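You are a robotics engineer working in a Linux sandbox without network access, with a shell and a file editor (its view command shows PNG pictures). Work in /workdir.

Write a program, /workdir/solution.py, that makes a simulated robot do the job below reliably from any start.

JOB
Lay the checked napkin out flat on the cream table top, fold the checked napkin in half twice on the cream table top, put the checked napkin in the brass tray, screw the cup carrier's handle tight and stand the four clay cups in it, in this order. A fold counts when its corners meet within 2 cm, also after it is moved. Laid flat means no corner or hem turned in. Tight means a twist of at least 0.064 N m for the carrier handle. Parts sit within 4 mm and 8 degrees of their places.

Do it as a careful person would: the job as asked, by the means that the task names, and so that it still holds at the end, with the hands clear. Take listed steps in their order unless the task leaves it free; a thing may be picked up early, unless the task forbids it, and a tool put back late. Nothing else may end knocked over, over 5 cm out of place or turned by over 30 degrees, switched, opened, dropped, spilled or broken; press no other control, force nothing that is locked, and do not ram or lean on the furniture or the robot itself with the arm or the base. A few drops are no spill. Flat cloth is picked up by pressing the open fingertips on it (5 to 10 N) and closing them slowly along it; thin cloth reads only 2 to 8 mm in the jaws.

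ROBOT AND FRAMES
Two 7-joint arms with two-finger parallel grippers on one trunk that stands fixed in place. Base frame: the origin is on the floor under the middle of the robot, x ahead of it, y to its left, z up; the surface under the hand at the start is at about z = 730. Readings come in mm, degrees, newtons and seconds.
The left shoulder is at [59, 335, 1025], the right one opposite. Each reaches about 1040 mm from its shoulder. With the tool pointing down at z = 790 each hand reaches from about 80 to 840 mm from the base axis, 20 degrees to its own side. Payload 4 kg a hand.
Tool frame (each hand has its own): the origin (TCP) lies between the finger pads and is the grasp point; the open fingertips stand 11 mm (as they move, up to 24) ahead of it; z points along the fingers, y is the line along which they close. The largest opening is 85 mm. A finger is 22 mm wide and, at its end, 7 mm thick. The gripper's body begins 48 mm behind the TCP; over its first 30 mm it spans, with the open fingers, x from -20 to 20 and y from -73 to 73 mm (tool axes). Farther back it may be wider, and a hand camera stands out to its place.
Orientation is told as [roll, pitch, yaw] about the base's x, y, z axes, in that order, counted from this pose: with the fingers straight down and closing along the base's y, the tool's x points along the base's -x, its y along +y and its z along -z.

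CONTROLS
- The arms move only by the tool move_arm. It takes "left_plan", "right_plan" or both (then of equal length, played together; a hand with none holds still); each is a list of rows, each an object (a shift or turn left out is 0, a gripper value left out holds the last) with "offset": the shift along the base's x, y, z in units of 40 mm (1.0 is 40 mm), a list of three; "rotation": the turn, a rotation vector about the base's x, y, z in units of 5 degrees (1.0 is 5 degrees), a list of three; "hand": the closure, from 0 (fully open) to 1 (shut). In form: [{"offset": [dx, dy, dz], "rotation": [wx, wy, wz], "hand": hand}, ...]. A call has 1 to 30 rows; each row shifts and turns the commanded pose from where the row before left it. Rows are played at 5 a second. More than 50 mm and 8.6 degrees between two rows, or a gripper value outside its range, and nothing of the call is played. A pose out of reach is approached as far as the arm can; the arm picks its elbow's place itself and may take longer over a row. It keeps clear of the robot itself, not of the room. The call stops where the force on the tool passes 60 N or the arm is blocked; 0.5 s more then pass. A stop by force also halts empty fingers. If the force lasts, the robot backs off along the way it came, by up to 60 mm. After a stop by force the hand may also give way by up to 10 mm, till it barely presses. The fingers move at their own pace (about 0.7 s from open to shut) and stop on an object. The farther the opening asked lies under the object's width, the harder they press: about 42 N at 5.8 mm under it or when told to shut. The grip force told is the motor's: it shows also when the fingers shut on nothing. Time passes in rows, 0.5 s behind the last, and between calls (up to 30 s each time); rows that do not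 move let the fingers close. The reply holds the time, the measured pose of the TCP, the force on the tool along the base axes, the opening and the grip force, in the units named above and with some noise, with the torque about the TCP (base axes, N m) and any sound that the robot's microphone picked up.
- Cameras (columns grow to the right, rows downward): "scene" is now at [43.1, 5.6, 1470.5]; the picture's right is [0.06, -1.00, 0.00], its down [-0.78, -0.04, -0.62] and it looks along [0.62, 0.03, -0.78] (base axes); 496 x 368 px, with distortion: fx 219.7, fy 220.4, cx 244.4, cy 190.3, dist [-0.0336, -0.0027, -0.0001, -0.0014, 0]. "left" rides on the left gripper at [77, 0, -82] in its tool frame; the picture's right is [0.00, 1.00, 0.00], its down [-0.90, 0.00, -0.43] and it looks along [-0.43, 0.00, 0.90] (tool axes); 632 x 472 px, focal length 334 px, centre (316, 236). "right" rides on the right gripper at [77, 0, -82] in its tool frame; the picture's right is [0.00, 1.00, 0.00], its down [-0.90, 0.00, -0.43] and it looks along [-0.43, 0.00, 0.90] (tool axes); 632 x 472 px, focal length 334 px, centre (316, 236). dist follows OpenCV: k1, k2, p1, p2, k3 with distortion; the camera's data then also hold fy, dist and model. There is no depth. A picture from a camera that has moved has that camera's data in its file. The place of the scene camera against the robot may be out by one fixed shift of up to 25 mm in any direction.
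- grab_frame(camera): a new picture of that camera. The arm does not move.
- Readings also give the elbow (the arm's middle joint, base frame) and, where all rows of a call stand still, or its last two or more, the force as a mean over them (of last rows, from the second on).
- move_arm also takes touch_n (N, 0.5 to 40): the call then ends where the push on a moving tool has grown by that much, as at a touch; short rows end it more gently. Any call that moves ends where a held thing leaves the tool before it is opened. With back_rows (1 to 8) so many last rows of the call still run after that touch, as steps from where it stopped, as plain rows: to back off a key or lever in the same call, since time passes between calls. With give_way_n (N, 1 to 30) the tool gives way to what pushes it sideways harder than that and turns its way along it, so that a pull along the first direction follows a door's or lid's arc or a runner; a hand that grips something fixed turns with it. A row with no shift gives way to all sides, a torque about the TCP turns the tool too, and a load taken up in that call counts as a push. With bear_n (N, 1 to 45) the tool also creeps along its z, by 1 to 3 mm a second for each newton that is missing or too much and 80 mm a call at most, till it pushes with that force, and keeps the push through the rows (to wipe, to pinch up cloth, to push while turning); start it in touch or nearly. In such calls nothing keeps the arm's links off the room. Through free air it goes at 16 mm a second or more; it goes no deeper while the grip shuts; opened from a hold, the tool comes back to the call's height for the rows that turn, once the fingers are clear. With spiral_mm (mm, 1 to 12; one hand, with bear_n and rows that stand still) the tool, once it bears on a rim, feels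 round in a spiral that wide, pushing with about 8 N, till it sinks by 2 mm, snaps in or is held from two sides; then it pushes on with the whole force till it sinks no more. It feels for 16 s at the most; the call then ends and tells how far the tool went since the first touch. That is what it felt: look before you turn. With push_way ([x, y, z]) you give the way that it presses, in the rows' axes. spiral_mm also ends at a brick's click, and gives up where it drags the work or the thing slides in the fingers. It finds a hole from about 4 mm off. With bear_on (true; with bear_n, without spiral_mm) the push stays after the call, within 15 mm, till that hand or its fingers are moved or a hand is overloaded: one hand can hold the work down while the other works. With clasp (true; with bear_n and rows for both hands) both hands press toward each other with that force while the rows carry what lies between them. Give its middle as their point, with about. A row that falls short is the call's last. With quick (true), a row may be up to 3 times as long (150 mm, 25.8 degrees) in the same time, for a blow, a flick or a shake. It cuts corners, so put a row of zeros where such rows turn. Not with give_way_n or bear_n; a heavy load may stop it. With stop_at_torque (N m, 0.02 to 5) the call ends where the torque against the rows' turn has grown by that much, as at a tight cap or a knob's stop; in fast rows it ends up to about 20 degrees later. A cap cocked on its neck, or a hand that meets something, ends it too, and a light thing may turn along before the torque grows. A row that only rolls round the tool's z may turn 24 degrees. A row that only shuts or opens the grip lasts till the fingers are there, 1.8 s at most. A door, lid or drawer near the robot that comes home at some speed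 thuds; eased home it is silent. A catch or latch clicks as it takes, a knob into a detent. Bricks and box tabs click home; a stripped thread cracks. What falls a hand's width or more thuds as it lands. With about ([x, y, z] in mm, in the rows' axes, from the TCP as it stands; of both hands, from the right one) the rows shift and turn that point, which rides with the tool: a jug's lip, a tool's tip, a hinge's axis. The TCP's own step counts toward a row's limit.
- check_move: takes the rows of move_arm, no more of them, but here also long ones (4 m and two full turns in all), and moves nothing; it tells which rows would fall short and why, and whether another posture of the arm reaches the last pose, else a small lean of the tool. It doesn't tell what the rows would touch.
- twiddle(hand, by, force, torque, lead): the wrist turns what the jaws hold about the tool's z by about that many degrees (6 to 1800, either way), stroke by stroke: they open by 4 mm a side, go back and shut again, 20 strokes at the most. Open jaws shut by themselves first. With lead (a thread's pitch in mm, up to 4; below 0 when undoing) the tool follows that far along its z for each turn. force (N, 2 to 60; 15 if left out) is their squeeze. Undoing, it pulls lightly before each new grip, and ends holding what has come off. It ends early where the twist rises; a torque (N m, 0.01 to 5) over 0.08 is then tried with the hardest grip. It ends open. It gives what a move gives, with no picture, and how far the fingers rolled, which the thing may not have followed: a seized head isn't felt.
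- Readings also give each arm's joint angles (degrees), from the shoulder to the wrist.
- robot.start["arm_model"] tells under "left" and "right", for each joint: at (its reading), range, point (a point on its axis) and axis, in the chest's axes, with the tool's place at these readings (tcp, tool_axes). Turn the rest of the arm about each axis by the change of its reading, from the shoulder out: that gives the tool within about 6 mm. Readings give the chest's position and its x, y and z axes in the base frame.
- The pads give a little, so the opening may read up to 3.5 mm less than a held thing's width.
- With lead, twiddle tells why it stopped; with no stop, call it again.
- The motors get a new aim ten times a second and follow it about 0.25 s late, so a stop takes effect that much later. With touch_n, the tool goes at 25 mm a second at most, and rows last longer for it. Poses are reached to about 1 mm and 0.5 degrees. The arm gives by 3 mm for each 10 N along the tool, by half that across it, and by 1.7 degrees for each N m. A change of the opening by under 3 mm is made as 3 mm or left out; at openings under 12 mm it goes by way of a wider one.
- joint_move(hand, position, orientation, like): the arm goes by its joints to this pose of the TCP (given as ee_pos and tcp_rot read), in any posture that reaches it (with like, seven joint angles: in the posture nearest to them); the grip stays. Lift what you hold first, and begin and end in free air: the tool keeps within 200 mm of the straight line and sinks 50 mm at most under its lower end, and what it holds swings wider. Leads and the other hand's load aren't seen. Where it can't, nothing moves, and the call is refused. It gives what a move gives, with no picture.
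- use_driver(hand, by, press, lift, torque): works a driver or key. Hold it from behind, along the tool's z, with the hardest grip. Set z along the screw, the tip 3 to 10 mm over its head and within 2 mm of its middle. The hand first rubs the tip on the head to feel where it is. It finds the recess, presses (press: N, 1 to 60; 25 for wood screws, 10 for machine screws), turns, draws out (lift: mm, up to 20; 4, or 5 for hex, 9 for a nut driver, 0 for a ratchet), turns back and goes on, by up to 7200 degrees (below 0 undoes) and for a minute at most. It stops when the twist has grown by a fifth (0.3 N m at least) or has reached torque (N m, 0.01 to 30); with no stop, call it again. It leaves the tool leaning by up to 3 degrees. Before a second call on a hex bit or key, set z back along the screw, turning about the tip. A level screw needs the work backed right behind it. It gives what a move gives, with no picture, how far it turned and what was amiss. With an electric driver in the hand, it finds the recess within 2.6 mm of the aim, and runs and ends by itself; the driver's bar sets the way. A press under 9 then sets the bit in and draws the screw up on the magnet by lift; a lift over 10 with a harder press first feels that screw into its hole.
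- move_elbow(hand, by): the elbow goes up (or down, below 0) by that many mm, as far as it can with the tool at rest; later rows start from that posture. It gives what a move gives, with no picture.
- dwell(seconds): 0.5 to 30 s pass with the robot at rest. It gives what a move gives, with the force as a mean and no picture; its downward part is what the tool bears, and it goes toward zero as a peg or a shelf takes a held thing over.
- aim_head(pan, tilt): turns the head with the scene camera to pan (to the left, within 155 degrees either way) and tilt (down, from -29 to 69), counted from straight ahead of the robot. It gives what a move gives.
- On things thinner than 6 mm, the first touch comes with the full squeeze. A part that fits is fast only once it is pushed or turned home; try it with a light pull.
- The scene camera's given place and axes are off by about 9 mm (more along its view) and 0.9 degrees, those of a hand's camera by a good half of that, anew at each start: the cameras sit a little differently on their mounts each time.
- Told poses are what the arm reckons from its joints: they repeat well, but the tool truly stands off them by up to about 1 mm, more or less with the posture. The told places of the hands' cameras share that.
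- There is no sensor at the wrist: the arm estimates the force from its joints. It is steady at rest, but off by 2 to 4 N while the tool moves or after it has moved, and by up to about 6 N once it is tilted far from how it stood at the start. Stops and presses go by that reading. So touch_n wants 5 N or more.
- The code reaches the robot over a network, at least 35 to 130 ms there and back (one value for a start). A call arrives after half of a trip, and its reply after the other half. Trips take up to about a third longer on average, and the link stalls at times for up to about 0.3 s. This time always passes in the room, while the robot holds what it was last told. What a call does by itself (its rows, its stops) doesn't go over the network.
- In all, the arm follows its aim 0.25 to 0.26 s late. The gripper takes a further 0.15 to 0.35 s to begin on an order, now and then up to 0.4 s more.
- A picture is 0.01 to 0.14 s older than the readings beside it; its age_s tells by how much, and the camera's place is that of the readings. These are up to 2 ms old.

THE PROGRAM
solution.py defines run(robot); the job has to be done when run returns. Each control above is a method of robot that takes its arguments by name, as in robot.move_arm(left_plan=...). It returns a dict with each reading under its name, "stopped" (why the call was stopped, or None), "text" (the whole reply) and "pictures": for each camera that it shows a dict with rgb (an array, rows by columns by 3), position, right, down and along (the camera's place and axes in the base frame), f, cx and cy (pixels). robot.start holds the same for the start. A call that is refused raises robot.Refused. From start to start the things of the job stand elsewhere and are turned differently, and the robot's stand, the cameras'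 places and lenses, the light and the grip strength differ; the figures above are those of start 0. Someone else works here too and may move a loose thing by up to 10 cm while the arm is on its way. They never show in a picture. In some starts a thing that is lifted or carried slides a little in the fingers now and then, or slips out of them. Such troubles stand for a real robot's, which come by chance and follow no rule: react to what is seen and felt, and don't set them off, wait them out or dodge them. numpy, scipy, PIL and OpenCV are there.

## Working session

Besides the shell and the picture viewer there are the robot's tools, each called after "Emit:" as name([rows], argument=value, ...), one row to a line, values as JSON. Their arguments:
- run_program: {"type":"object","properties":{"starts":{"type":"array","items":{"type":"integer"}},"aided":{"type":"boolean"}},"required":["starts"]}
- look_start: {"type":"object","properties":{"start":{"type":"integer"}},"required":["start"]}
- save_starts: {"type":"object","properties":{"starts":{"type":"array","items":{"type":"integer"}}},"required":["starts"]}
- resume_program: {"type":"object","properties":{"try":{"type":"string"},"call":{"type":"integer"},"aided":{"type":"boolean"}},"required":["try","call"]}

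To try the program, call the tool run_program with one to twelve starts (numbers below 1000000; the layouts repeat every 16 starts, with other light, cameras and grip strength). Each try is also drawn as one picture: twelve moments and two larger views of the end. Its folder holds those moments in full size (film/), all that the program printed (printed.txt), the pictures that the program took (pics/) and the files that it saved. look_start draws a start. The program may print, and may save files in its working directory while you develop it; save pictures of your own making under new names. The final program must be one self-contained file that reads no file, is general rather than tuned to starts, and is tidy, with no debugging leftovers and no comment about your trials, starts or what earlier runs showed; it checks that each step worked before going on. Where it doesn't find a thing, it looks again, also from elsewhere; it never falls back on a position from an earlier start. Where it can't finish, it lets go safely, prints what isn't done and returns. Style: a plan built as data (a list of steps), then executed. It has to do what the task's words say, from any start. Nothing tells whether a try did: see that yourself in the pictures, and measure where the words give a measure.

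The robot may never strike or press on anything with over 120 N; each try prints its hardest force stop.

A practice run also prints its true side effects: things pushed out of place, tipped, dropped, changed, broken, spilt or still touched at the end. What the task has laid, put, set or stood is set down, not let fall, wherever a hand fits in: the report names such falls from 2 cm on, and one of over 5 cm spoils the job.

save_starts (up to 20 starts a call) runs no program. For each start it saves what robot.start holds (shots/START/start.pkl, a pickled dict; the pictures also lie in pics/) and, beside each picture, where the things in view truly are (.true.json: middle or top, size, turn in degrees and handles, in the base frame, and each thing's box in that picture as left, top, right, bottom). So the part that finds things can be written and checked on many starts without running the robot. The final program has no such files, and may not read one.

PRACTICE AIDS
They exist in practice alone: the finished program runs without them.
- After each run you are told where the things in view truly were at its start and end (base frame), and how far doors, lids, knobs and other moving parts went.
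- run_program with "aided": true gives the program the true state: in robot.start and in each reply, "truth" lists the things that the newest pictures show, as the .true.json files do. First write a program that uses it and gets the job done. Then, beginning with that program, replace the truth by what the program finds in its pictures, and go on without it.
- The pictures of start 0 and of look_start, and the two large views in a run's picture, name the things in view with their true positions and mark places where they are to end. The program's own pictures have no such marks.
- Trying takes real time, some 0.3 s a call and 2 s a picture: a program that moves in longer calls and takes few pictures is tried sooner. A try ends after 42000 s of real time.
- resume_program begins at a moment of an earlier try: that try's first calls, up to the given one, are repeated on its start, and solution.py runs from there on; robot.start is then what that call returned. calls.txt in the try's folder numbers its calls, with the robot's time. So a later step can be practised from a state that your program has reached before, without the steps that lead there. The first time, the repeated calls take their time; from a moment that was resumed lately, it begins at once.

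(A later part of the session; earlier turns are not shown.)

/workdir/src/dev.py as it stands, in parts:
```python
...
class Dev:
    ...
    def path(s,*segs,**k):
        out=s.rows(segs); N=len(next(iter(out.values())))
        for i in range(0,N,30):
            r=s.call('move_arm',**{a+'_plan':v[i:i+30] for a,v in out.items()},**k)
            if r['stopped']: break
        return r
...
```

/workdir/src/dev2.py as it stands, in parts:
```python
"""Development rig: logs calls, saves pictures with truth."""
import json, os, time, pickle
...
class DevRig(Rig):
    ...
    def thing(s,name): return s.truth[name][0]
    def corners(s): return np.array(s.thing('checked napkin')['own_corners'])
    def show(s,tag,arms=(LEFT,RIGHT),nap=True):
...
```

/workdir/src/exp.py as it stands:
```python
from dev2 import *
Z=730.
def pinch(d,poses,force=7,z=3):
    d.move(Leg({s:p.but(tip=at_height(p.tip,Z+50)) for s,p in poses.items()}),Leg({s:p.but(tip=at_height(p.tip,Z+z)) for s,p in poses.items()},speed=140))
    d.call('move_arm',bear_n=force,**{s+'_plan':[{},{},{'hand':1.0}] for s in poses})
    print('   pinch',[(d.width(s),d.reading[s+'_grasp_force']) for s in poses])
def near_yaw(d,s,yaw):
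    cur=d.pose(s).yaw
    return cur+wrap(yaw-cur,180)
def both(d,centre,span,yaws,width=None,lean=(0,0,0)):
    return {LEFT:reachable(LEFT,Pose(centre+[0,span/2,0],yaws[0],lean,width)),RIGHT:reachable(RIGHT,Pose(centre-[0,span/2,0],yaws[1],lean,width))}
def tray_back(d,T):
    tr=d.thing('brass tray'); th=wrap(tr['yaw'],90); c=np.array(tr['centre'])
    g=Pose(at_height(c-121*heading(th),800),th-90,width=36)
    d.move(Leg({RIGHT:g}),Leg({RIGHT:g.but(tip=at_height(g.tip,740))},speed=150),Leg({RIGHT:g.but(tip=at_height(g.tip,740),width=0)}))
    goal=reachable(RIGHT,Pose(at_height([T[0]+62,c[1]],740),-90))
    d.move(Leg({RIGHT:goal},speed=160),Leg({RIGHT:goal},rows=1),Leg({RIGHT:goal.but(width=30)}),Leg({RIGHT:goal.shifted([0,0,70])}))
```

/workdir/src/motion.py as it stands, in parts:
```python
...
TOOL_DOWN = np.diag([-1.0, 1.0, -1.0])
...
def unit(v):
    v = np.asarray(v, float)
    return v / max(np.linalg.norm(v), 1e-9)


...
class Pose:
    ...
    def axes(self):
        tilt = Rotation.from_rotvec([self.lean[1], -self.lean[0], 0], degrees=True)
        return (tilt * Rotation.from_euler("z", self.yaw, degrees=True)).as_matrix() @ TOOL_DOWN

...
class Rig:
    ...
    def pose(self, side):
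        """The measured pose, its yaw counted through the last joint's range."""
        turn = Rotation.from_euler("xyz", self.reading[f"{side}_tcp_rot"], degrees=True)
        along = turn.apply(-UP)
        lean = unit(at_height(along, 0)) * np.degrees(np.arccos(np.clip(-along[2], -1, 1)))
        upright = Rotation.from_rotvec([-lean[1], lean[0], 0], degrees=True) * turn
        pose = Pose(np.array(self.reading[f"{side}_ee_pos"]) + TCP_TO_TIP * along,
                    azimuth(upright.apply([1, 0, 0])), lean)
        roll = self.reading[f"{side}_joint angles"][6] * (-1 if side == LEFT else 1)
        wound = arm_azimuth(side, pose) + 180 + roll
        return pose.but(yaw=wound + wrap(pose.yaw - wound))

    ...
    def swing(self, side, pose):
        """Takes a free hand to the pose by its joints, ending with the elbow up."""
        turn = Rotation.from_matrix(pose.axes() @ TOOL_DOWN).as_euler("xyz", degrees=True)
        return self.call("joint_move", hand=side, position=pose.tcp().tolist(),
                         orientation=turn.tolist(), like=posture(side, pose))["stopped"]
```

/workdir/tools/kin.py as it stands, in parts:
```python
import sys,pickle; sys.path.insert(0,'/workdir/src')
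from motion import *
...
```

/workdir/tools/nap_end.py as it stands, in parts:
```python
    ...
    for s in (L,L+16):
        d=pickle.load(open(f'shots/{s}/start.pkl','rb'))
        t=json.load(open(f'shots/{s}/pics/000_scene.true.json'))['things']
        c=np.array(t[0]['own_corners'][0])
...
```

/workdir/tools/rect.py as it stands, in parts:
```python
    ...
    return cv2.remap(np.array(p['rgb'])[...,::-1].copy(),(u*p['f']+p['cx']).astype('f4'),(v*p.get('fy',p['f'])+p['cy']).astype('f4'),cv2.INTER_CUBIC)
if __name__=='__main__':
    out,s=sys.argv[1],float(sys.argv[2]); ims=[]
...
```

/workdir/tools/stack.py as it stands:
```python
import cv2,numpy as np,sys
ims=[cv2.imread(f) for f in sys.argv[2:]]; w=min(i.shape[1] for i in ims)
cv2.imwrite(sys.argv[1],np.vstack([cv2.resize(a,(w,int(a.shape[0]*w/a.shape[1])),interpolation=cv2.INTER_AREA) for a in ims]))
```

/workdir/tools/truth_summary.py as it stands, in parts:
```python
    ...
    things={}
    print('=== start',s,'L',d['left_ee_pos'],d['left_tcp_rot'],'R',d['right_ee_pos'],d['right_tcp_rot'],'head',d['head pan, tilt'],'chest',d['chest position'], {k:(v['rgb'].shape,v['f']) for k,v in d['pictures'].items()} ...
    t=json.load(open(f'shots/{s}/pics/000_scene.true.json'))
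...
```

View /workdir/viz/a.png

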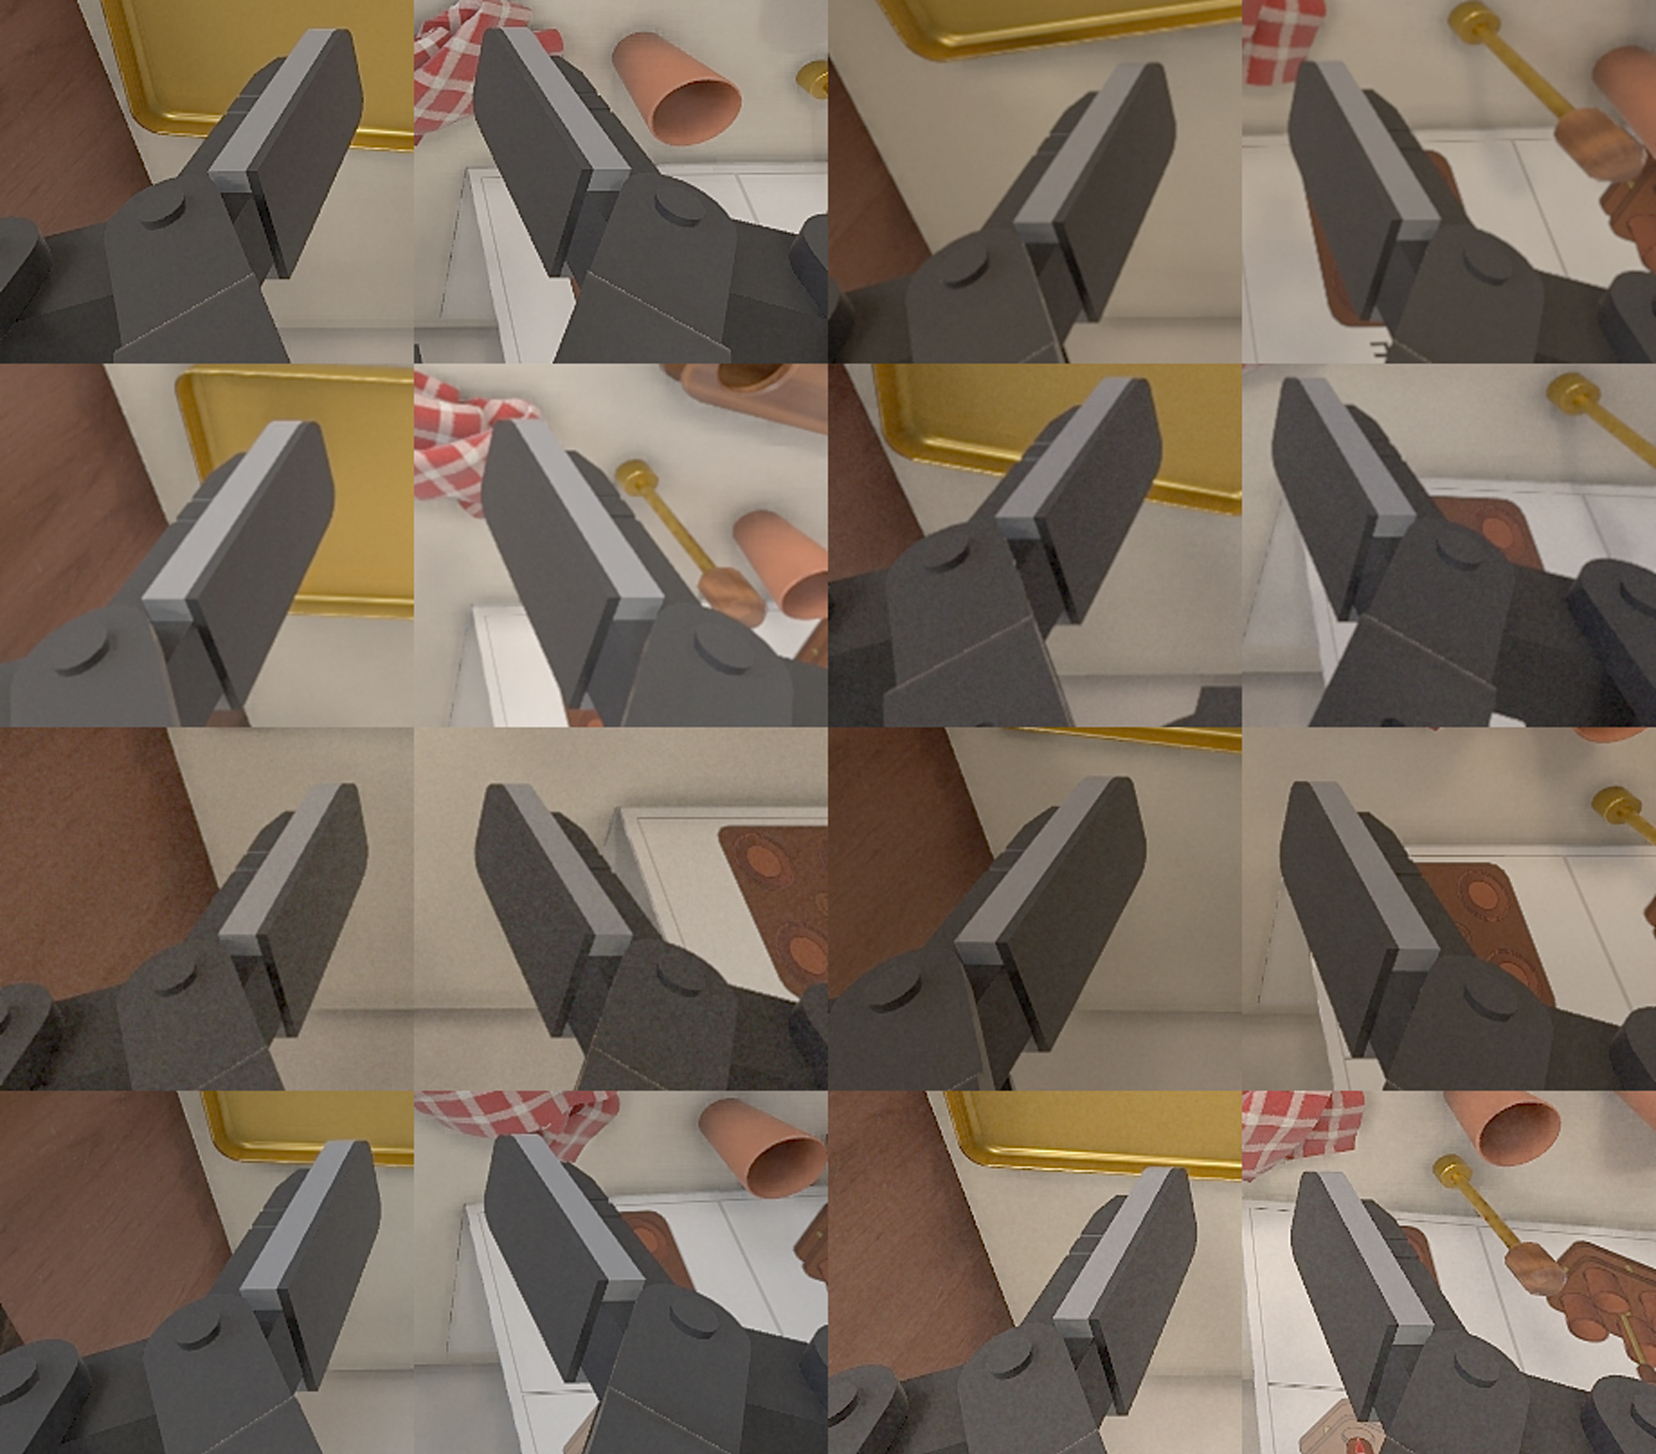

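```bash
cd /workdir; cat > src/sight.py <<'E'
import cv2
import numpy as np
from scipy.optimize import least_squares
from scipy.spatial.transform import Rotation

from motion import *

# --- Cameras ---


class View:
    """A picture with its camera; `mount` corrects the told place (shift and turn, camera axes)."""

    def __init__(self, picture, mount=np.zeros(6)):
        self.picture = picture
        self.rgb = np.asarray(picture["rgb"], np.float32)
        told = np.array([picture["right"], picture["down"], picture["along"]], float).T
        told = Rotation.from_matrix(told).as_matrix()
        self.position = np.array(picture["position"], float) + told @ mount[:3]
        self.axes = told @ Rotation.from_rotvec(mount[3:], degrees=True).as_matrix()
        self.focal = np.array([picture["f"], picture.get("fy", picture["f"])])
        self.centre = np.array([picture["cx"], picture["cy"]]) - 0.5
        self.lens = picture.get("dist")

    def project(self, points):
        local = (np.asarray(points, float) - self.position) @ self.axes
        flat = local[..., :2] / np.maximum(local[..., 2:], 1e-3)
        if self.lens is not None:
            spread = np.minimum((flat ** 2).sum(-1, keepdims=True), 4)
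            flat = flat * (1 + self.lens[0] * spread + self.lens[1] * spread ** 2)
        return flat * self.focal + self.centre


def sample(image, pixels, outside=np.nan):
    """The image's values at the pixels (..., 2)."""
    grid = np.asarray(pixels, np.float32).reshape(-1, pixels.shape[-2], 2)
    values = cv2.remap(image, grid, None, cv2.INTER_LINEAR, borderValue=(outside,) * 4)
    return values.reshape(pixels.shape[:-1] + image.shape[2:])


def edge_steps(image, pixels, normals, reach):
    """How far along each normal the image rises most steeply, and how steeply."""
    steps = np.arange(-reach - 1, reach + 1.1, 0.5)
    profile = sample(image, pixels[:, None] + steps[:, None] * normals[:, None])
    rise = np.nan_to_num(profile[:, 4:] - profile[:, :-4])
    best = np.clip(rise.argmax(1), 1, rise.shape[1] - 2)
    before, peak, after = (rise[np.arange(len(best)), best + k] for k in (-1, 0, 1))
    fine = np.clip((after - before) / np.maximum(4 * peak - 2 * before - 2 * after, 1e-6), -1, 1)
    return steps[2:-2][best] + 0.5 * fine, peak


def fit_edges(image, outline, guess, spread, contrast, reaches=(6, 3, 2)):
    """Fits parameters so that the outline lies on the image's edges. outline(parameters) gives
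    the pixels and their normals toward the higher side; spread is how far each parameter may
    stray. Returns the parameters and the share of the outline that lies on an edge."""
    fitted = np.array(guess, float)
    for reach in reaches:
        pixels, normals = outline(fitted)
        steps, rises = edge_steps(image, pixels, normals, reach)
        weights = np.clip(rises / contrast, 0, 1) ** 2
        found = pixels + steps[:, None] * normals

        def misses(parameters):
            return ((outline(parameters)[0] - found) * normals).sum(1)

        fitted = least_squares(lambda p: np.r_[weights * misses(p), (p - guess) / spread * 0.3],
                               fitted, loss="cauchy", f_scale=reach / 4, x_scale=spread, max_nfev=12).x
    return fitted, float(np.mean((np.abs(misses(fitted)) < 1.2) & (weights > 0.5)))


def edge_pixels(view, points, along, higher):
    """Pixels of edge points, and their normals toward the side that `higher` points to."""
    pixels = view.project(points)
    tangents = view.project(points + along) - pixels
    normals = tangents[:, ::-1] * [1, -1] / np.linalg.norm(tangents, axis=1, keepdims=True)
    sides = np.sign(((view.project(points + higher) - pixels) * normals).sum(1, keepdims=True))
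    return pixels, normals * sides
E
cat > tools/fitfinger.py <<'E'
import sys,pickle,glob; sys.path.insert(0,'/workdir/src')
from sight import *
CAM={'position':[77,0,-82],'right':[0,1,0],'down':[-.9,0,-.43],'along':[-.43,0,.9]}
def model(g):
    xs,yi,yo,yp,xf,z1,z0,zs=g
    E=[((xs,yi,z0+4),(xs,yi,z1-6),(0,1,0),12),((xs,yo,z0+4),(xs,yo,z1-9),(0,-1,0),12),((xf,yp,z0+10),(xf,yp,z1-5),(-1,0,0),12),
       ((6,yp,z1),(-6,yp,z1),(0,0,1),8),((xs,yi+1,zs),(xs,yo-1,zs),(0,0,1),6),((8,yp,z0),(-8,yp,z0),(0,0,1),8)]
    P,A,H=[],[],[]
    for s in(1,-1):
        for a,b,h,n in E:
            m=np.array([1,s,1.]); P.append(np.linspace(a,b,n)*m); A+=[unit(np.subtract(b,a))*m]*n; H+=[np.array(h)*m]*n
    return np.vstack(P),np.array(A),np.array(H)
def load(f,side):
    st=pickle.load(open(f,'rb')); p=st['pictures'][side]
    R=Rotation.from_euler('xyz',st[side+'_tcp_rot'],degrees=True).as_matrix()@TOOL_DOWN
    return st,p,R
if __name__=='__main__':
    st,p,R=load('shots/0/start.pkl','right')
    print((np.array(p['position'])-st['right_ee_pos'])@R,np.array(p['along'])@R,np.array(p['down'])@R,p.keys())
    g=np.array([11,43.7,49.8,42.5,-11,11,-26.5,-26.5]); P,A,H=model(g)
    ims=[]
    for s in(0,1):
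        st,p,R=load(f'shots/{s}/start.pkl','right')
        v=View({**p,**CAM}); uv=v.project(P); im=cv2.resize((255*(v.rgb/255)**.6).astype('u1')[...,::-1],None,fx=3,fy=3)
        for u in uv: cv2.circle(im,tuple(int(k) for k in (u+.5)*3),2,(0,255,0),-1)
        ims.append(im[800:])
    cv2.imwrite('viz/a.png',np.vstack(ims))
E
python3 tools/fitfinger.py
```

```text
[ 76.95728924   0.14282797 -81.83431574] [-0.42952453 -0.00157612  0.90304966] [-0.90305104  0.00144966 -0.42952266] dict_keys(['position', 'right', 'down', 'along', 'f', 'cx', 'cy', 'age_s', 'rgb'])
```

View /workdir/viz/a.png

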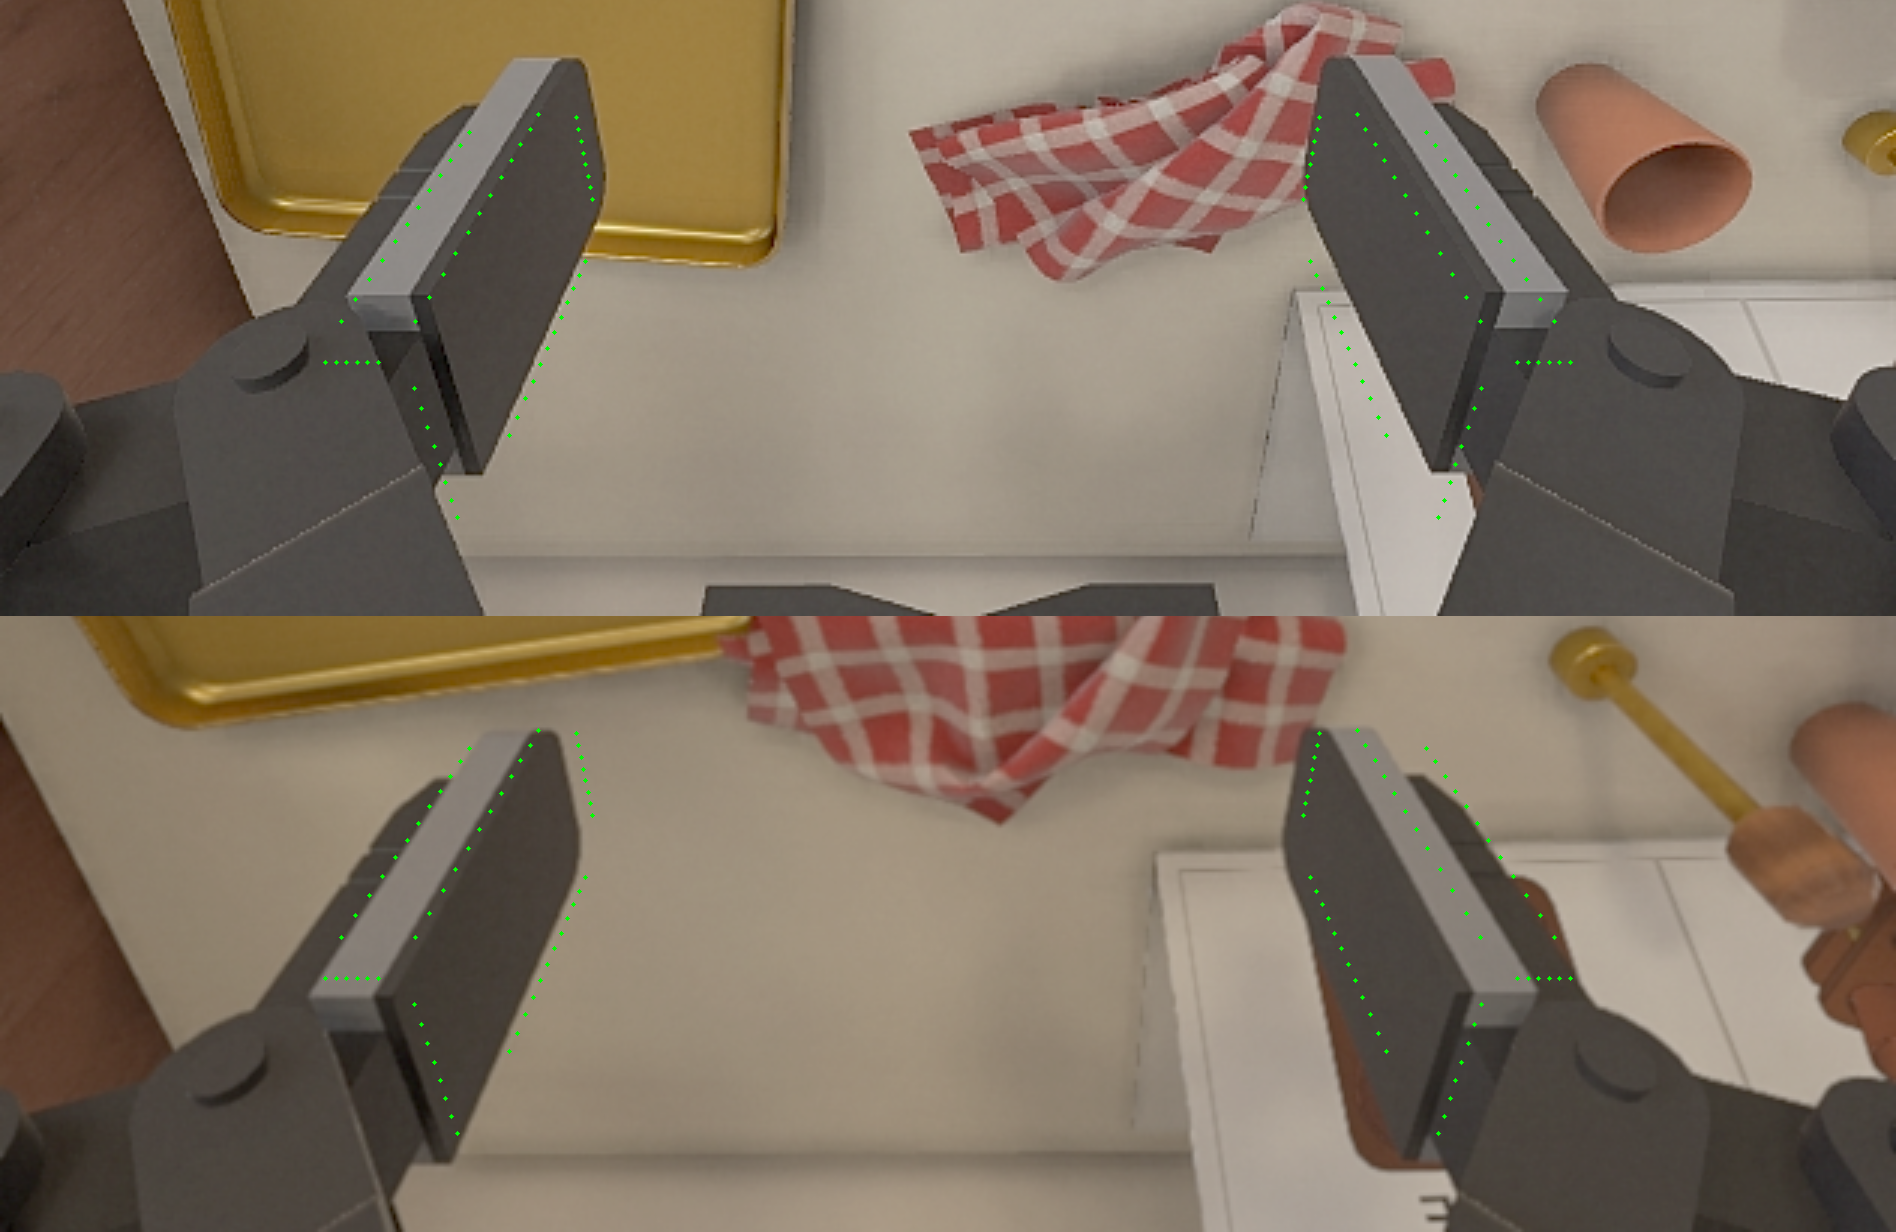

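```bash
cd /workdir; cat > tools/fitfinger2.py <<'E'
import sys; sys.path.insert(0,'/workdir/tools')
from fitfinger import *
data=[]
for f in sorted(glob.glob('shots/*/start.pkl'),key=lambda f:int(f.split('/')[1])):
    for side in('left','right'):
        st,p,R=load(f,side); e=np.array(st[side+'_ee_pos'])
        q={**p,'position':(np.array(p['position'])-e)@R,**{k:np.array(p[k])@R for k in('right','down','along')}}
        img=np.log(cv2.GaussianBlur(np.asarray(p['rgb'],'f4').mean(2),(0,0),.8)+8)
        data.append([f,side,q,img,np.zeros(6)])
print(np.std([d[2]['position'] for d in data],0),np.mean([d[2]['position'] for d in data],0),np.std([d[2]['along'] for d in data],0),np.mean([d[2]['along'] for d in data],0),set(d[2]['f'] for d in data))
g=np.array([11,43.7,49.8,42.5,-11,12,-23.5,-23.5]); P,A,H=model(g)
grid=np.stack(np.meshgrid(*[np.arange(-10,10.1,1.)]*3),-1).reshape(-1,3)
for d in data:
    v=View(d[2]); px,n=edge_pixels(v,P,A,H)
    uv=v.project(P[None]-(grid@v.axes.T)[:,None])
    sc=np.clip(np.nan_to_num(sample(d[3],uv+3*n)-sample(d[3],uv-3*n)),-.25,.25).mean(1)
    d[4]=np.r_[grid[sc.argmax()],0,0,0]
SP=np.array([4,4,4,.6,.6,.6])
for it in range(5):
    P,A,H=model(g); obs=[]
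    for d in data:
        o=lambda m:edge_pixels(View(d[2],m),P,A,H)
        m0=d[4]; 
        d[4],share=fit_edges(d[3],o,np.r_[m0[:3],0,0,0],SP,.15,(5,3,2))
        px,n=o(d[4]); s,r=edge_steps(d[3],px,n,2); obs.append((px+s[:,None]*n,n,np.clip(r/.15,0,1)**2,share))
    N=len(data)
    def res(x):
        P=model(x[:8])[0]; out=[]
        for i,d in enumerate(data):
            m=x[8+6*i:14+6*i]; out+=[obs[i][2]*((View(d[2],m).project(P)-obs[i][0])*obs[i][1]).sum(1),.3*m/SP]
        return np.concatenate(out+[[(x[3]-42.55)*100,(x[0]+x[4])*.1]])
    import scipy.sparse as sp
    k=len(P)+6; S=sp.lil_matrix((N*k+2,8+6*N)); S[:,:8]=1
    for i in range(N): S[i*k:(i+1)*k,8+6*i:14+6*i]=1
    x=least_squares(res,np.r_[g,np.concatenate([d[4] for d in data])],jac_sparsity=S,loss='cauchy',f_scale=.5,max_nfev=15,x_scale='jac').x
    g=x[:8]; M=x[8:].reshape(-1,6)
    for d,m in zip(data,M): d[4]=m
    print(np.round(g,2),'mean',np.round(M.mean(0),2),'sd',np.round(M.std(0),2),'share',np.round(np.percentile([o[3] for o in obs],[0,10,50]),2),np.median(np.abs(res(x))))
pickle.dump({(d[0].split('/')[1],d[1]):d[4] for d in data},open('viz/mounts.pkl','wb'))
E
time python3 tools/fitfinger2.py
```

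```text
[0.43254125 0.2822955  0.69194557] [ 7.68928063e+01 -4.67666866e-03 -8.15623572e+01] [0.0009907  0.00101063 0.00047135] [-4.30275305e-01 -3.00237439e-05  9.02700086e-01] {333.7}
[ 11.01  43.72  49.12  42.51 -10.9   13.45 -23.47 -23.53] mean [ 0.48 -1.37  2.31 -0.53 -0.03  0.12] sd [3.36 3.21 5.81 0.53 0.43 0.44] share [0.32 0.59 0.66] 0.13236980987409985
[ 11.01  43.77  49.07  42.52 -10.81  13.63 -23.47 -23.53] mean [ 0.53 -1.15  2.22 -0.36 -0.05  0.07] sd [3.33 3.34 5.99 0.65 0.41 0.4 ] share [0.17 0.88 0.97] 0.112972551681644
[ 11.01  43.79  49.08  42.52 -10.79  13.66 -23.45 -23.54] mean [ 0.29 -1.06  2.24 -0.26  0.08 -0.  ] sd [3.24 3.34 6.09 0.47 0.57 0.46] share [0.2  0.91 0.97] 0.09554977122058755
[ 11.01  43.79  49.09  42.52 -10.77  13.66 -23.44 -23.55] mean [ 0.34 -0.98  2.22 -0.17 -0.02  0.11] sd [3.09 3.21 6.08 0.56 0.41 0.36] share [0.17 0.91 0.97] 0.0914163395712754
[ 11.01  43.8   49.09  42.51 -10.76  13.67 -23.43 -23.55] mean [ 0.28 -0.86  2.24 -0.08  0.02  0.07] sd [3.2  3.24 6.14 0.8  0.48 0.62] share [0.19 0.91 0.97] 0.0898620919763748
real	0m31.632s
user	0m31.295s
sys	0m0.401s
```

```bash
cd /workdir; sed -i 's/^grid=.*/grid=np.stack(np.meshgrid(np.arange(-12,12.1,1.),np.arange(-12,12.1,1.),np.arange(-22,22.1,2.)),-1).reshape(-1,3)/; s/^g=np.array(\[11,43.7.*/g=np.array([10.9,43.8,49.1,42.52,-10.9,11.4,-25.7,-25.8]); P,A,H=model(g)/; s/^SP=.*/SP=np.array([3,3,6,.5,.5,.5])/' tools/fitfinger2.py; cat >> tools/fitfinger2.py <<'E'
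print([(d[0],d[1],np.round(d[4],1).tolist(),round(o[3],2)) for d,o in zip(data,obs) if o[3]<.88]); print(np.abs(M).max(0))
E
time python3 tools/fitfinger2.py
```

```text
[0.43254125 0.2822955  0.69194557] [ 7.68928063e+01 -4.67666866e-03 -8.15623572e+01] [0.0009907  0.00101063 0.00047135] [-4.30275305e-01 -3.00237439e-05  9.02700086e-01] {333.7}
[ 10.9   43.81  49.1   42.52 -10.87  11.42 -25.69 -25.81] mean [ 0.37  0.2  -0.04 -0.11 -0.03  0.07] sd [3.1  3.09 6.28 0.34 0.29 0.28] share [0.84 0.91 0.97] 0.09370663866876762
[ 10.9   43.81  49.1   42.52 -10.86  11.42 -25.68 -25.81] mean [ 0.36  0.26 -0.06 -0.07 -0.03  0.07] sd [3.1  3.09 6.28 0.34 0.29 0.28] share [0.84 0.91 0.97] 0.09188786987611101
[ 10.9   43.81  49.1   42.52 -10.86  11.43 -25.68 -25.81] mean [ 0.36  0.3  -0.08 -0.05 -0.03  0.07] sd [3.1  3.09 6.28 0.35 0.29 0.28] share [0.84 0.91 0.97] 0.09205798354160234
[ 10.9   43.81  49.1   42.52 -10.85  11.44 -25.67 -25.81] mean [ 0.36  0.32 -0.09 -0.03 -0.02  0.07] sd [3.1  3.09 6.28 0.35 0.29 0.28] share [0.84 0.91 0.97] 0.09046877949183249
[ 10.9   43.82  49.11  42.52 -10.85  11.44 -25.67 -25.82] mean [ 0.36  0.34 -0.09 -0.02 -0.03  0.07] sd [3.1  3.09 6.28 0.35 0.29 0.28] share [0.84 0.91 0.97] 0.09090537344388955
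[('shots/2/start.pkl', 'left', [-0.6, -2.6, -6.1, 0.2, 0.2, 0.4], 0.84), ('shots/83/start.pkl', 'left', [-3.4, -6.7, 7.7, 0.9, 0.0, 0.1], 0.85)]
[ 7.647171    7.85259016 17.1604559   0.86628047  0.85744738  0.76266791]
real	0m30.661s
user	0m30.828s
sys	0m0.435s
```

```bash
cd /workdir
ls runs/0{08,09,10,11,12,13,14,15,16,17,18}_start*/shots/*right.pkl | tr '\n' ' '; cat runs/013_start3/solution.py; cat runs/015_start3/solution.py; cat runs/018_start3/solution.py; cat runs/008_start3/solution.py
```

```text
runs/008_start22/shots/014_right.pkl runs/008_start3/shots/014_right.pkl runs/009_start3/shots/005_right.pkl runs/009_start3/shots/013_right.pkl runs/010_start3/shots/007_right.pkl runs/010_start3/shots/011_right.pkl runs/011_start3/shots/005_right.pkl runs/011_start3/shots/011_right.pkl runs/012_start3/shots/005_right.pkl runs/013_start3/shots/005_right.pkl runs/013_start3/shots/011_right.pkl runs/013_start3/shots/016_right.pkl runs/013_start3/shots/019_right.pkl runs/014_start3/shots/010_right.pkl runs/014_start3/shots/014_right.pkl runs/014_start3/shots/021_right.pkl runs/015_start3/shots/009_right.pkl runs/015_start3/shots/017_right.pkl runs/015_start3/shots/023_right.pkl runs/016_start3/shots/010_right.pkl runs/017_start3/shots/005_right.pkl runs/017_start3/shots/010_right.pkl runs/017_start3/shots/015_right.pkl runs/017_start3/shots/020_right.pkl runs/017_start3/shots/025_right.pkl runs/018_start3/shots/009_right.pkl runs/018_start3/shots/015_right.pkl runs/018_start3/shots/021_right.pkl import sys; sys.path.insert(0,'/workdir/src')
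from exp import *
def run(robot):
    d=DevRig(robot); d.pic('scene')
    T=at_height(d.thing('cream table top')['top'],0)
    def P(x,y,z): return T+[x,y,Z+z]
    def look(tag):
        d.move(Leg({LEFT:Pose(P(-130,130,330),90),RIGHT:Pose(P(-130,-180,360),270,width=85)})); d.pic(RIGHT); d.show(tag)
    cs=d.corners(); ax=azimuth(cs[3]-cs[2])
    pl=Pose(cs[3]-17*heading(ax+45),ax+45,width=30)
    pr=Pose(cs[2]+17*heading(ax-45),ax+135,width=30)
    pinch(d,{LEFT:reachable(LEFT,pl,heading(pl.yaw)),RIGHT:reachable(RIGHT,pr,heading(pr.yaw))},rows=5); d.pic(LEFT); d.pic(RIGHT); d.show('pinched')
    if min(d.width(LEFT),d.width(RIGHT))<.5: return
    yaws=(135,225); span=293
    d.move(Leg(both(d,P(-150,-200,230),span,yaws)),Leg(both(d,P(150,-210,350),span,yaws)),Leg(both(d,P(150,-210,325),span,yaws),rows=2)); d.pic('scene'); d.show('up')
    d.move(Leg(both(d,P(-20,-200,250),span,yaws),speed=200),Leg(both(d,P(-220,-190,60),span,yaws),speed=200),Leg(both(d,P(-280,-190,4),span,yaws),speed=120))
    d.move(Leg(both(d,P(-280,-190,4),span+14,yaws,32),rows=3),Leg(both(d,P(-280,-190,4),span+14,yaws),rows=2),Leg(both(d,P(-280,-190,60),span+14,yaws)))
    look('laid')
    if d.thing('checked napkin')['lies_open']<.93: return
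    cs=d.corners(); ax=azimuth(cs[0]-cs[1])
    pl=Pose(cs[0]-17*heading(ax-45),ax-45,width=30)
    pr=Pose(cs[1]+17*heading(ax+45),ax+225,width=30)
    pinch(d,{LEFT:reachable(LEFT,pl,heading(pl.yaw)),RIGHT:reachable(RIGHT,pr,heading(pr.yaw))},rows=5); d.show('pinched')
    if min(d.width(LEFT),d.width(RIGHT))<.5: return
    a=(cs[0]+cs[1])/2; b=(cs[2]+cs[3])/2; yaws=(70,290); span=287
    def Q(s,z): return at_height(a+s*(b-a),Z+z)
    d.move(Leg(both(d,Q(.2,90),span,(45,315)),speed=200),Leg(both(d,Q(.5,130),span,yaws),speed=200),Leg(both(d,Q(.8,80),span,yaws),speed=200),Leg(both(d,Q(.98,6),span,yaws),speed=120)); d.pic(LEFT); d.pic(RIGHT); d.show('over')
    d.move(Leg(both(d,Q(.98,6),span+16,yaws,32),rows=3),Leg(both(d,Q(.98,6),span+16,yaws),rows=2),Leg(both(d,Q(.98,60),span+16,yaws)))
    look('folded')
import sys; sys.path.insert(0,'/workdir/src')
from exp import *
def run(robot):
    d=DevRig(robot); d.pic('scene')
    T=at_height(d.thing('cream table top')['top'],0)
    def P(x,y,z): return T+[x,y,Z+z]
    def look(tag,y=-110):
        d.move(Leg({LEFT:Pose(P(-130,200,300),d.pose(LEFT).yaw),RIGHT:Pose(P(-170,y,300),d.pose(RIGHT).yaw,width=85)})); d.pic(RIGHT); d.show(tag)
    def pair(c,az,span,turn,width=None):
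        u=heading(az); return {s:reachable(s,Pose(c+sg*u*span/2,az+t,width=width),u) for s,sg,t in((LEFT,1,turn[0]),(RIGHT,-1,turn[1]))}
    def lay(end,lead,az,span,turn,hang,drag,nudge=18):
        u=heading(lead); e=np.array(end)
        def Q(s,z,w=None): return {k:reachable(k,Pose(e-s*u+[0,0,z]+sg*heading(az)*span/2,az+t,width=w)) for k,sg,t in((LEFT,1,turn[0]),(RIGHT,-1,turn[1]))}
        d.move(Leg(Q(hang+drag,hang+30)),Leg(Q(hang+drag,hang),rows=2)); d.pic('scene'); d.show('hang')
        d.move(Leg(Q(hang*.75,hang*.72),speed=200),Leg(Q(45,30),speed=200),Leg(Q(0,7),speed=110),Leg(Q(0,7,22),rows=2),Leg(Q(0,7),rows=2),Leg(Q(-nudge,8),rows=2),Leg(Q(-nudge-3,60)))
    cs=d.corners(); a=(cs[0]+cs[3])/2; b=(cs[1]+cs[2])/2
    az=azimuth(a-b); span=apart(a,b)-18; turn=(180,180)
    pinch(d,pair((a+b)/2,az,span,turn,30)); d.show('pinched')
    if min(d.width(LEFT),d.width(RIGHT))<.5: return
    d.move(Leg(pair(at_height((a+b)/2,Z+150),az,span,turn),speed=200))
    lay(P(-123,-10,0),90,0,span,turn,165,70); look('fold1',-150)
    cs=d.corners(); b=cs.mean(0); a=b+[0,167,0]; az=90; span=147; turn=(180,0)
    pinch(d,pair((a+b)/2,az,span,turn,30)); d.show('pinched')
    if min(d.width(LEFT),d.width(RIGHT))<.5: return
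    d.move(Leg(pair(at_height((a+b)/2,Z+150),az,span,turn),speed=200))
    lay(P(-60,-50,0),0,90,span,turn,165,70); look('fold2',-90)
    cs=d.corners(); c=cs.mean(0)+[167-19,83,0]
    tr=d.thing('brass tray'); g=reachable(RIGHT,Pose(at_height(np.array(tr['centre'])-[121,0,0],800),90,width=36),heading(0))
    d.move(Leg({RIGHT:g}),Leg({RIGHT:g.but(tip=at_height(g.tip,740))},speed=150),Leg({RIGHT:g.but(tip=at_height(g.tip,740),width=0)}))
    home=np.array([634,-299,734.]); goal=Pose(at_height(home-121*heading(-14),740),76)
    d.move(Leg({RIGHT:goal},speed=160),Leg({RIGHT:goal},rows=1),Leg({RIGHT:goal.but(width=30)}),Leg({RIGHT:goal.shifted([0,0,70])}))
    pinch(d,pair(at_height(c,Z+3),az,span,turn,30)); d.pic(LEFT); d.pic(RIGHT); d.show('pinched')
    if min(d.width(LEFT),d.width(RIGHT))<.5: return
    d.move(Leg(pair(at_height(c-[60,0,0],Z+180),az,span,turn),speed=200))
    lay(home+heading(-14)*70,-14,76,span,turn,155,90,10); look('tray',-290)
import sys; sys.path.insert(0,'/workdir/src')
from exp import *
def run(robot):
    d=DevRig(robot); d.pic('scene')
    T=at_height(d.thing('cream table top')['top'],0)
    def P(x,y,z): return T+[x,y,Z+z]
    def look(tag,y=-110):
        d.move(Leg({LEFT:Pose(P(-130,200,300),d.pose(LEFT).yaw),RIGHT:Pose(P(-170,y,300),d.pose(RIGHT).yaw,width=85)})); d.pic(RIGHT); d.show(tag)
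    def pair(c,az,span,turn,width=None):
        u=heading(az); return {s:reachable(s,Pose(c+sg*u*span/2,az+t,width=width),u) for s,sg,t in((LEFT,1,turn[0]),(RIGHT,-1,turn[1]))}
    def lay(end,lead,az,span,turn,hang,drag,nudge=18):
        u=heading(lead); e=np.array(end)
        def Q(s,z,w=None): return {k:reachable(k,Pose(e-s*u+[0,0,z]+sg*heading(az)*span/2,az+t,width=w)) for k,sg,t in((LEFT,1,turn[0]),(RIGHT,-1,turn[1]))}
        d.move(Leg(Q(hang+drag,hang+30)),Leg(Q(hang+drag,hang),rows=2)); d.pic('scene'); d.show('hang')
        d.move(Leg(Q(hang*.75,hang*.72),speed=200),Leg(Q(45,30),speed=200),Leg(Q(0,7),speed=110),Leg(Q(0,7,22),rows=2),Leg(Q(0,7),rows=2),Leg(Q(-nudge,8),rows=2),Leg(Q(-nudge-3,60)))
    cs=d.corners(); b=cs.mean(0); a=b+[0,167,0]; az=90; span=143; turn=(180,0)
    pinch(d,pair((a+b)/2,az,span,turn,38)); d.show('pinched')
    if min(d.width(LEFT),d.width(RIGHT))<.5: return
    d.move(Leg(pair(at_height((a+b)/2,Z+150),az,span,turn),speed=200))
    lay(P(-60,-50,0),0,90,span,turn,165,70); look('fold2',-90)
    cs=d.corners(); c=cs.mean(0)+[167-21,83,0]
    tr=d.thing('brass tray'); g=reachable(RIGHT,Pose(at_height(np.array(tr['centre'])-[121,0,0],800),90,width=36),heading(0))
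    d.move(Leg({RIGHT:g}),Leg({RIGHT:g.but(tip=at_height(g.tip,740))},speed=150),Leg({RIGHT:g.but(tip=at_height(g.tip,740),width=0)}))
    home=np.array([634,-299,734.]); goal=Pose(at_height(home-121*heading(-14),740),76)
    d.move(Leg({RIGHT:goal},speed=160),Leg({RIGHT:goal},rows=1),Leg({RIGHT:goal.but(width=30)}),Leg({RIGHT:goal.shifted([0,0,70])}))
    pinch(d,pair(at_height(c,Z+3),az,span,turn,36),z=6); d.pic(LEFT); d.pic(RIGHT); d.show('pinched')
    if min(d.width(LEFT),d.width(RIGHT))<.5: return
    d.move(Leg(pair(at_height(c-[60,0,0],Z+180),az,span,turn),speed=200))
    lay(home+heading(-14)*70,-14,76,span,turn,155,90,10); look('tray',-290)
import sys; sys.path.insert(0,'/workdir/src')
from exp import *
def run(robot):
    d=DevRig(robot); v=startno()//16
    T=at_height(d.thing('cream table top')['top'],0)
    def P(x,y,z): return T+[x,y,Z+z]
    d.swing(LEFT,Pose(np.array([480,200,1000.]),90)); d.show('swingL',nap=0)
    d.swing(RIGHT,Pose(np.array([480,-250,900.]),270)); d.show('swingR',nap=0)
    tray_back(d,T); d.show('tray',[RIGHT],0)
    cs=d.corners(); ax=azimuth(cs[0]-cs[2])+26
    pr=Pose(cs[2]+17*heading(ax-45),near_yaw(d,RIGHT,ax-45),width=30)
    if v==0: pl=Pose(cs[0]-17*heading(ax-45),near_yaw(d,LEFT,ax-45),width=30)
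    else: pl=Pose(cs[0]-22*heading(ax-45),near_yaw(d,LEFT,ax+45),width=24)
    pinch(d,{LEFT:reachable(LEFT,pl,heading(pl.yaw)),RIGHT:reachable(RIGHT,pr,heading(pr.yaw))}); d.pic(LEFT); d.show('pinched')
    l,r=d.pose(LEFT),d.pose(RIGHT)
    yaws=(90,270) if v==0 else (l.yaw+wrap(180-l.yaw,180),270)
    d.move(Leg({LEFT:l.shifted([0,-20,120]),RIGHT:r.shifted([0,-20,120])},speed=200),Leg(both(d,P(-250,-150,340),300,yaws))); d.pic('scene'); d.show('up')
    st=d.move(Leg(both(d,P(-250,-150,340),480,yaws),speed=25),touch_n=5); d.pic('scene'); d.show('stretch'); print(st)
    span=apart(d.pose(LEFT).tip,d.pose(RIGHT).tip)-6
    d.move(Leg(both(d,P(-280,-170,300),span,yaws),speed=150),Leg(both(d,P(-60,-170,70),span,yaws),speed=150),Leg(both(d,P(20,-170,8),span,yaws),speed=150),Leg(both(d,P(20,-170,8),span,yaws,30)),Leg(both(d,P(20,-170,8),span,yaws),rows=2),Leg(both(d,P(20,-170,60),span,yaws)))
    d.move(Leg({LEFT:Pose(P(-130,130,330),90),RIGHT:Pose(P(-130,-300,330),270,width=85)})); d.pic(RIGHT); d.show('laid')
```

```bash
cd /workdir; python3 tools/rect.py viz/r1.png 1.3 runs/008_start22/shots/014_right.pkl runs/008_start3/shots/014_right.pkl runs/009_start3/shots/013_right.pkl; python3 tools/rect.py viz/r2.png 1.3 runs/013_start3/shots/011_right.pkl runs/015_start3/shots/009_right.pkl runs/018_start3/shots/009_right.pkl; python3 tools/stack.py viz/a.png viz/r1.png viz/r2.png
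```

```text
(no output)
```

View /workdir/viz/a.png

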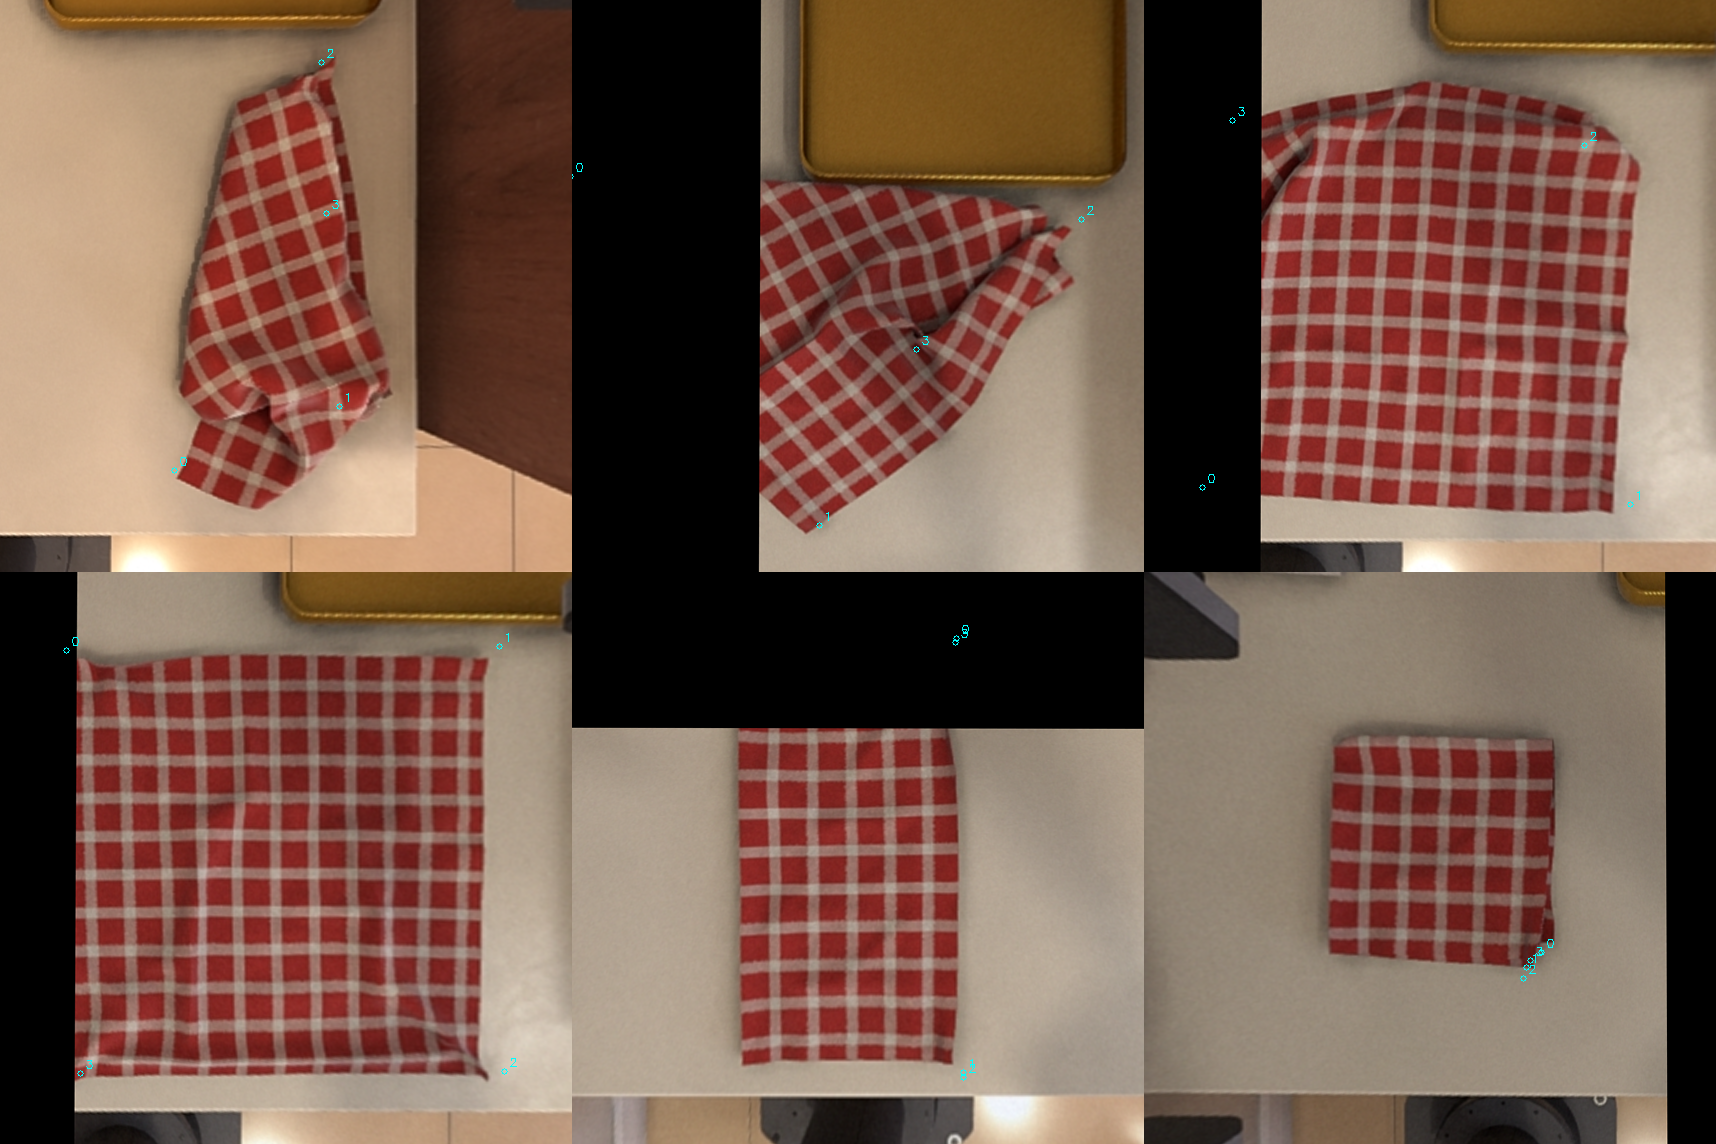

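```bash
cd /workdir; cat > tools/bundles.py <<'E'
import sys,pickle,json; sys.path.insert(0,'/workdir/src')
from sight import *
M=pickle.load(open('viz/mounts.pkl','rb')); ims=[]
for s in range(16):
    st=pickle.load(open(f'shots/{s}/start.pkl','rb'))
    nap=[t for t in json.load(open(f'shots/{s}/pics/000_scene.true.json'))['things'] if 'napkin' in t['name']][0]
    c=np.array(nap['centre']); k=1.35
    X,Y=np.meshgrid(np.arange(c[0]+130,c[0]-130,-1/k),np.arange(c[1]+170,c[1]-170,-1/k),indexing='ij')
    pts=np.stack([X,Y,np.full_like(X,735)],-1); best=None
    for q in (s,s+16):
      st=pickle.load(open(f'shots/{q}/start.pkl','rb'))
      for side in('left','right'):
        v=View(st['pictures'][side],M[(str(q),side)]); im=np.nan_to_num(sample(v.rgb,v.project(pts)))
        red=(im[...,0]>2.2*im[...,1]+5).sum()
        if best is None or red>best[0]: best=(red,im)
    im=(255*(best[1]/255)**.75).astype('u1')[...,::-1].copy()
    for i,p in enumerate(nap['own_corners']):
        q=(int((c[1]+170-p[1])*k),int((c[0]+130-p[0])*k)); cv2.circle(im,q,3,(255,255,0),1); cv2.putText(im,f'{i}:{p[2]-730:.0f}',(q[0]+5,q[1]-5),0,.45,(255,255,0))
    cv2.putText(im,str(s),(4,16),0,.6,(0,255,255),2); ims.append(im[:350,:458])
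cv2.imwrite('viz/a.png',np.vstack([np.hstack(ims[i:i+4]) for i in range(0,16,4)]))
E
python3 tools/bundles.py
```

```text
(no output)
```

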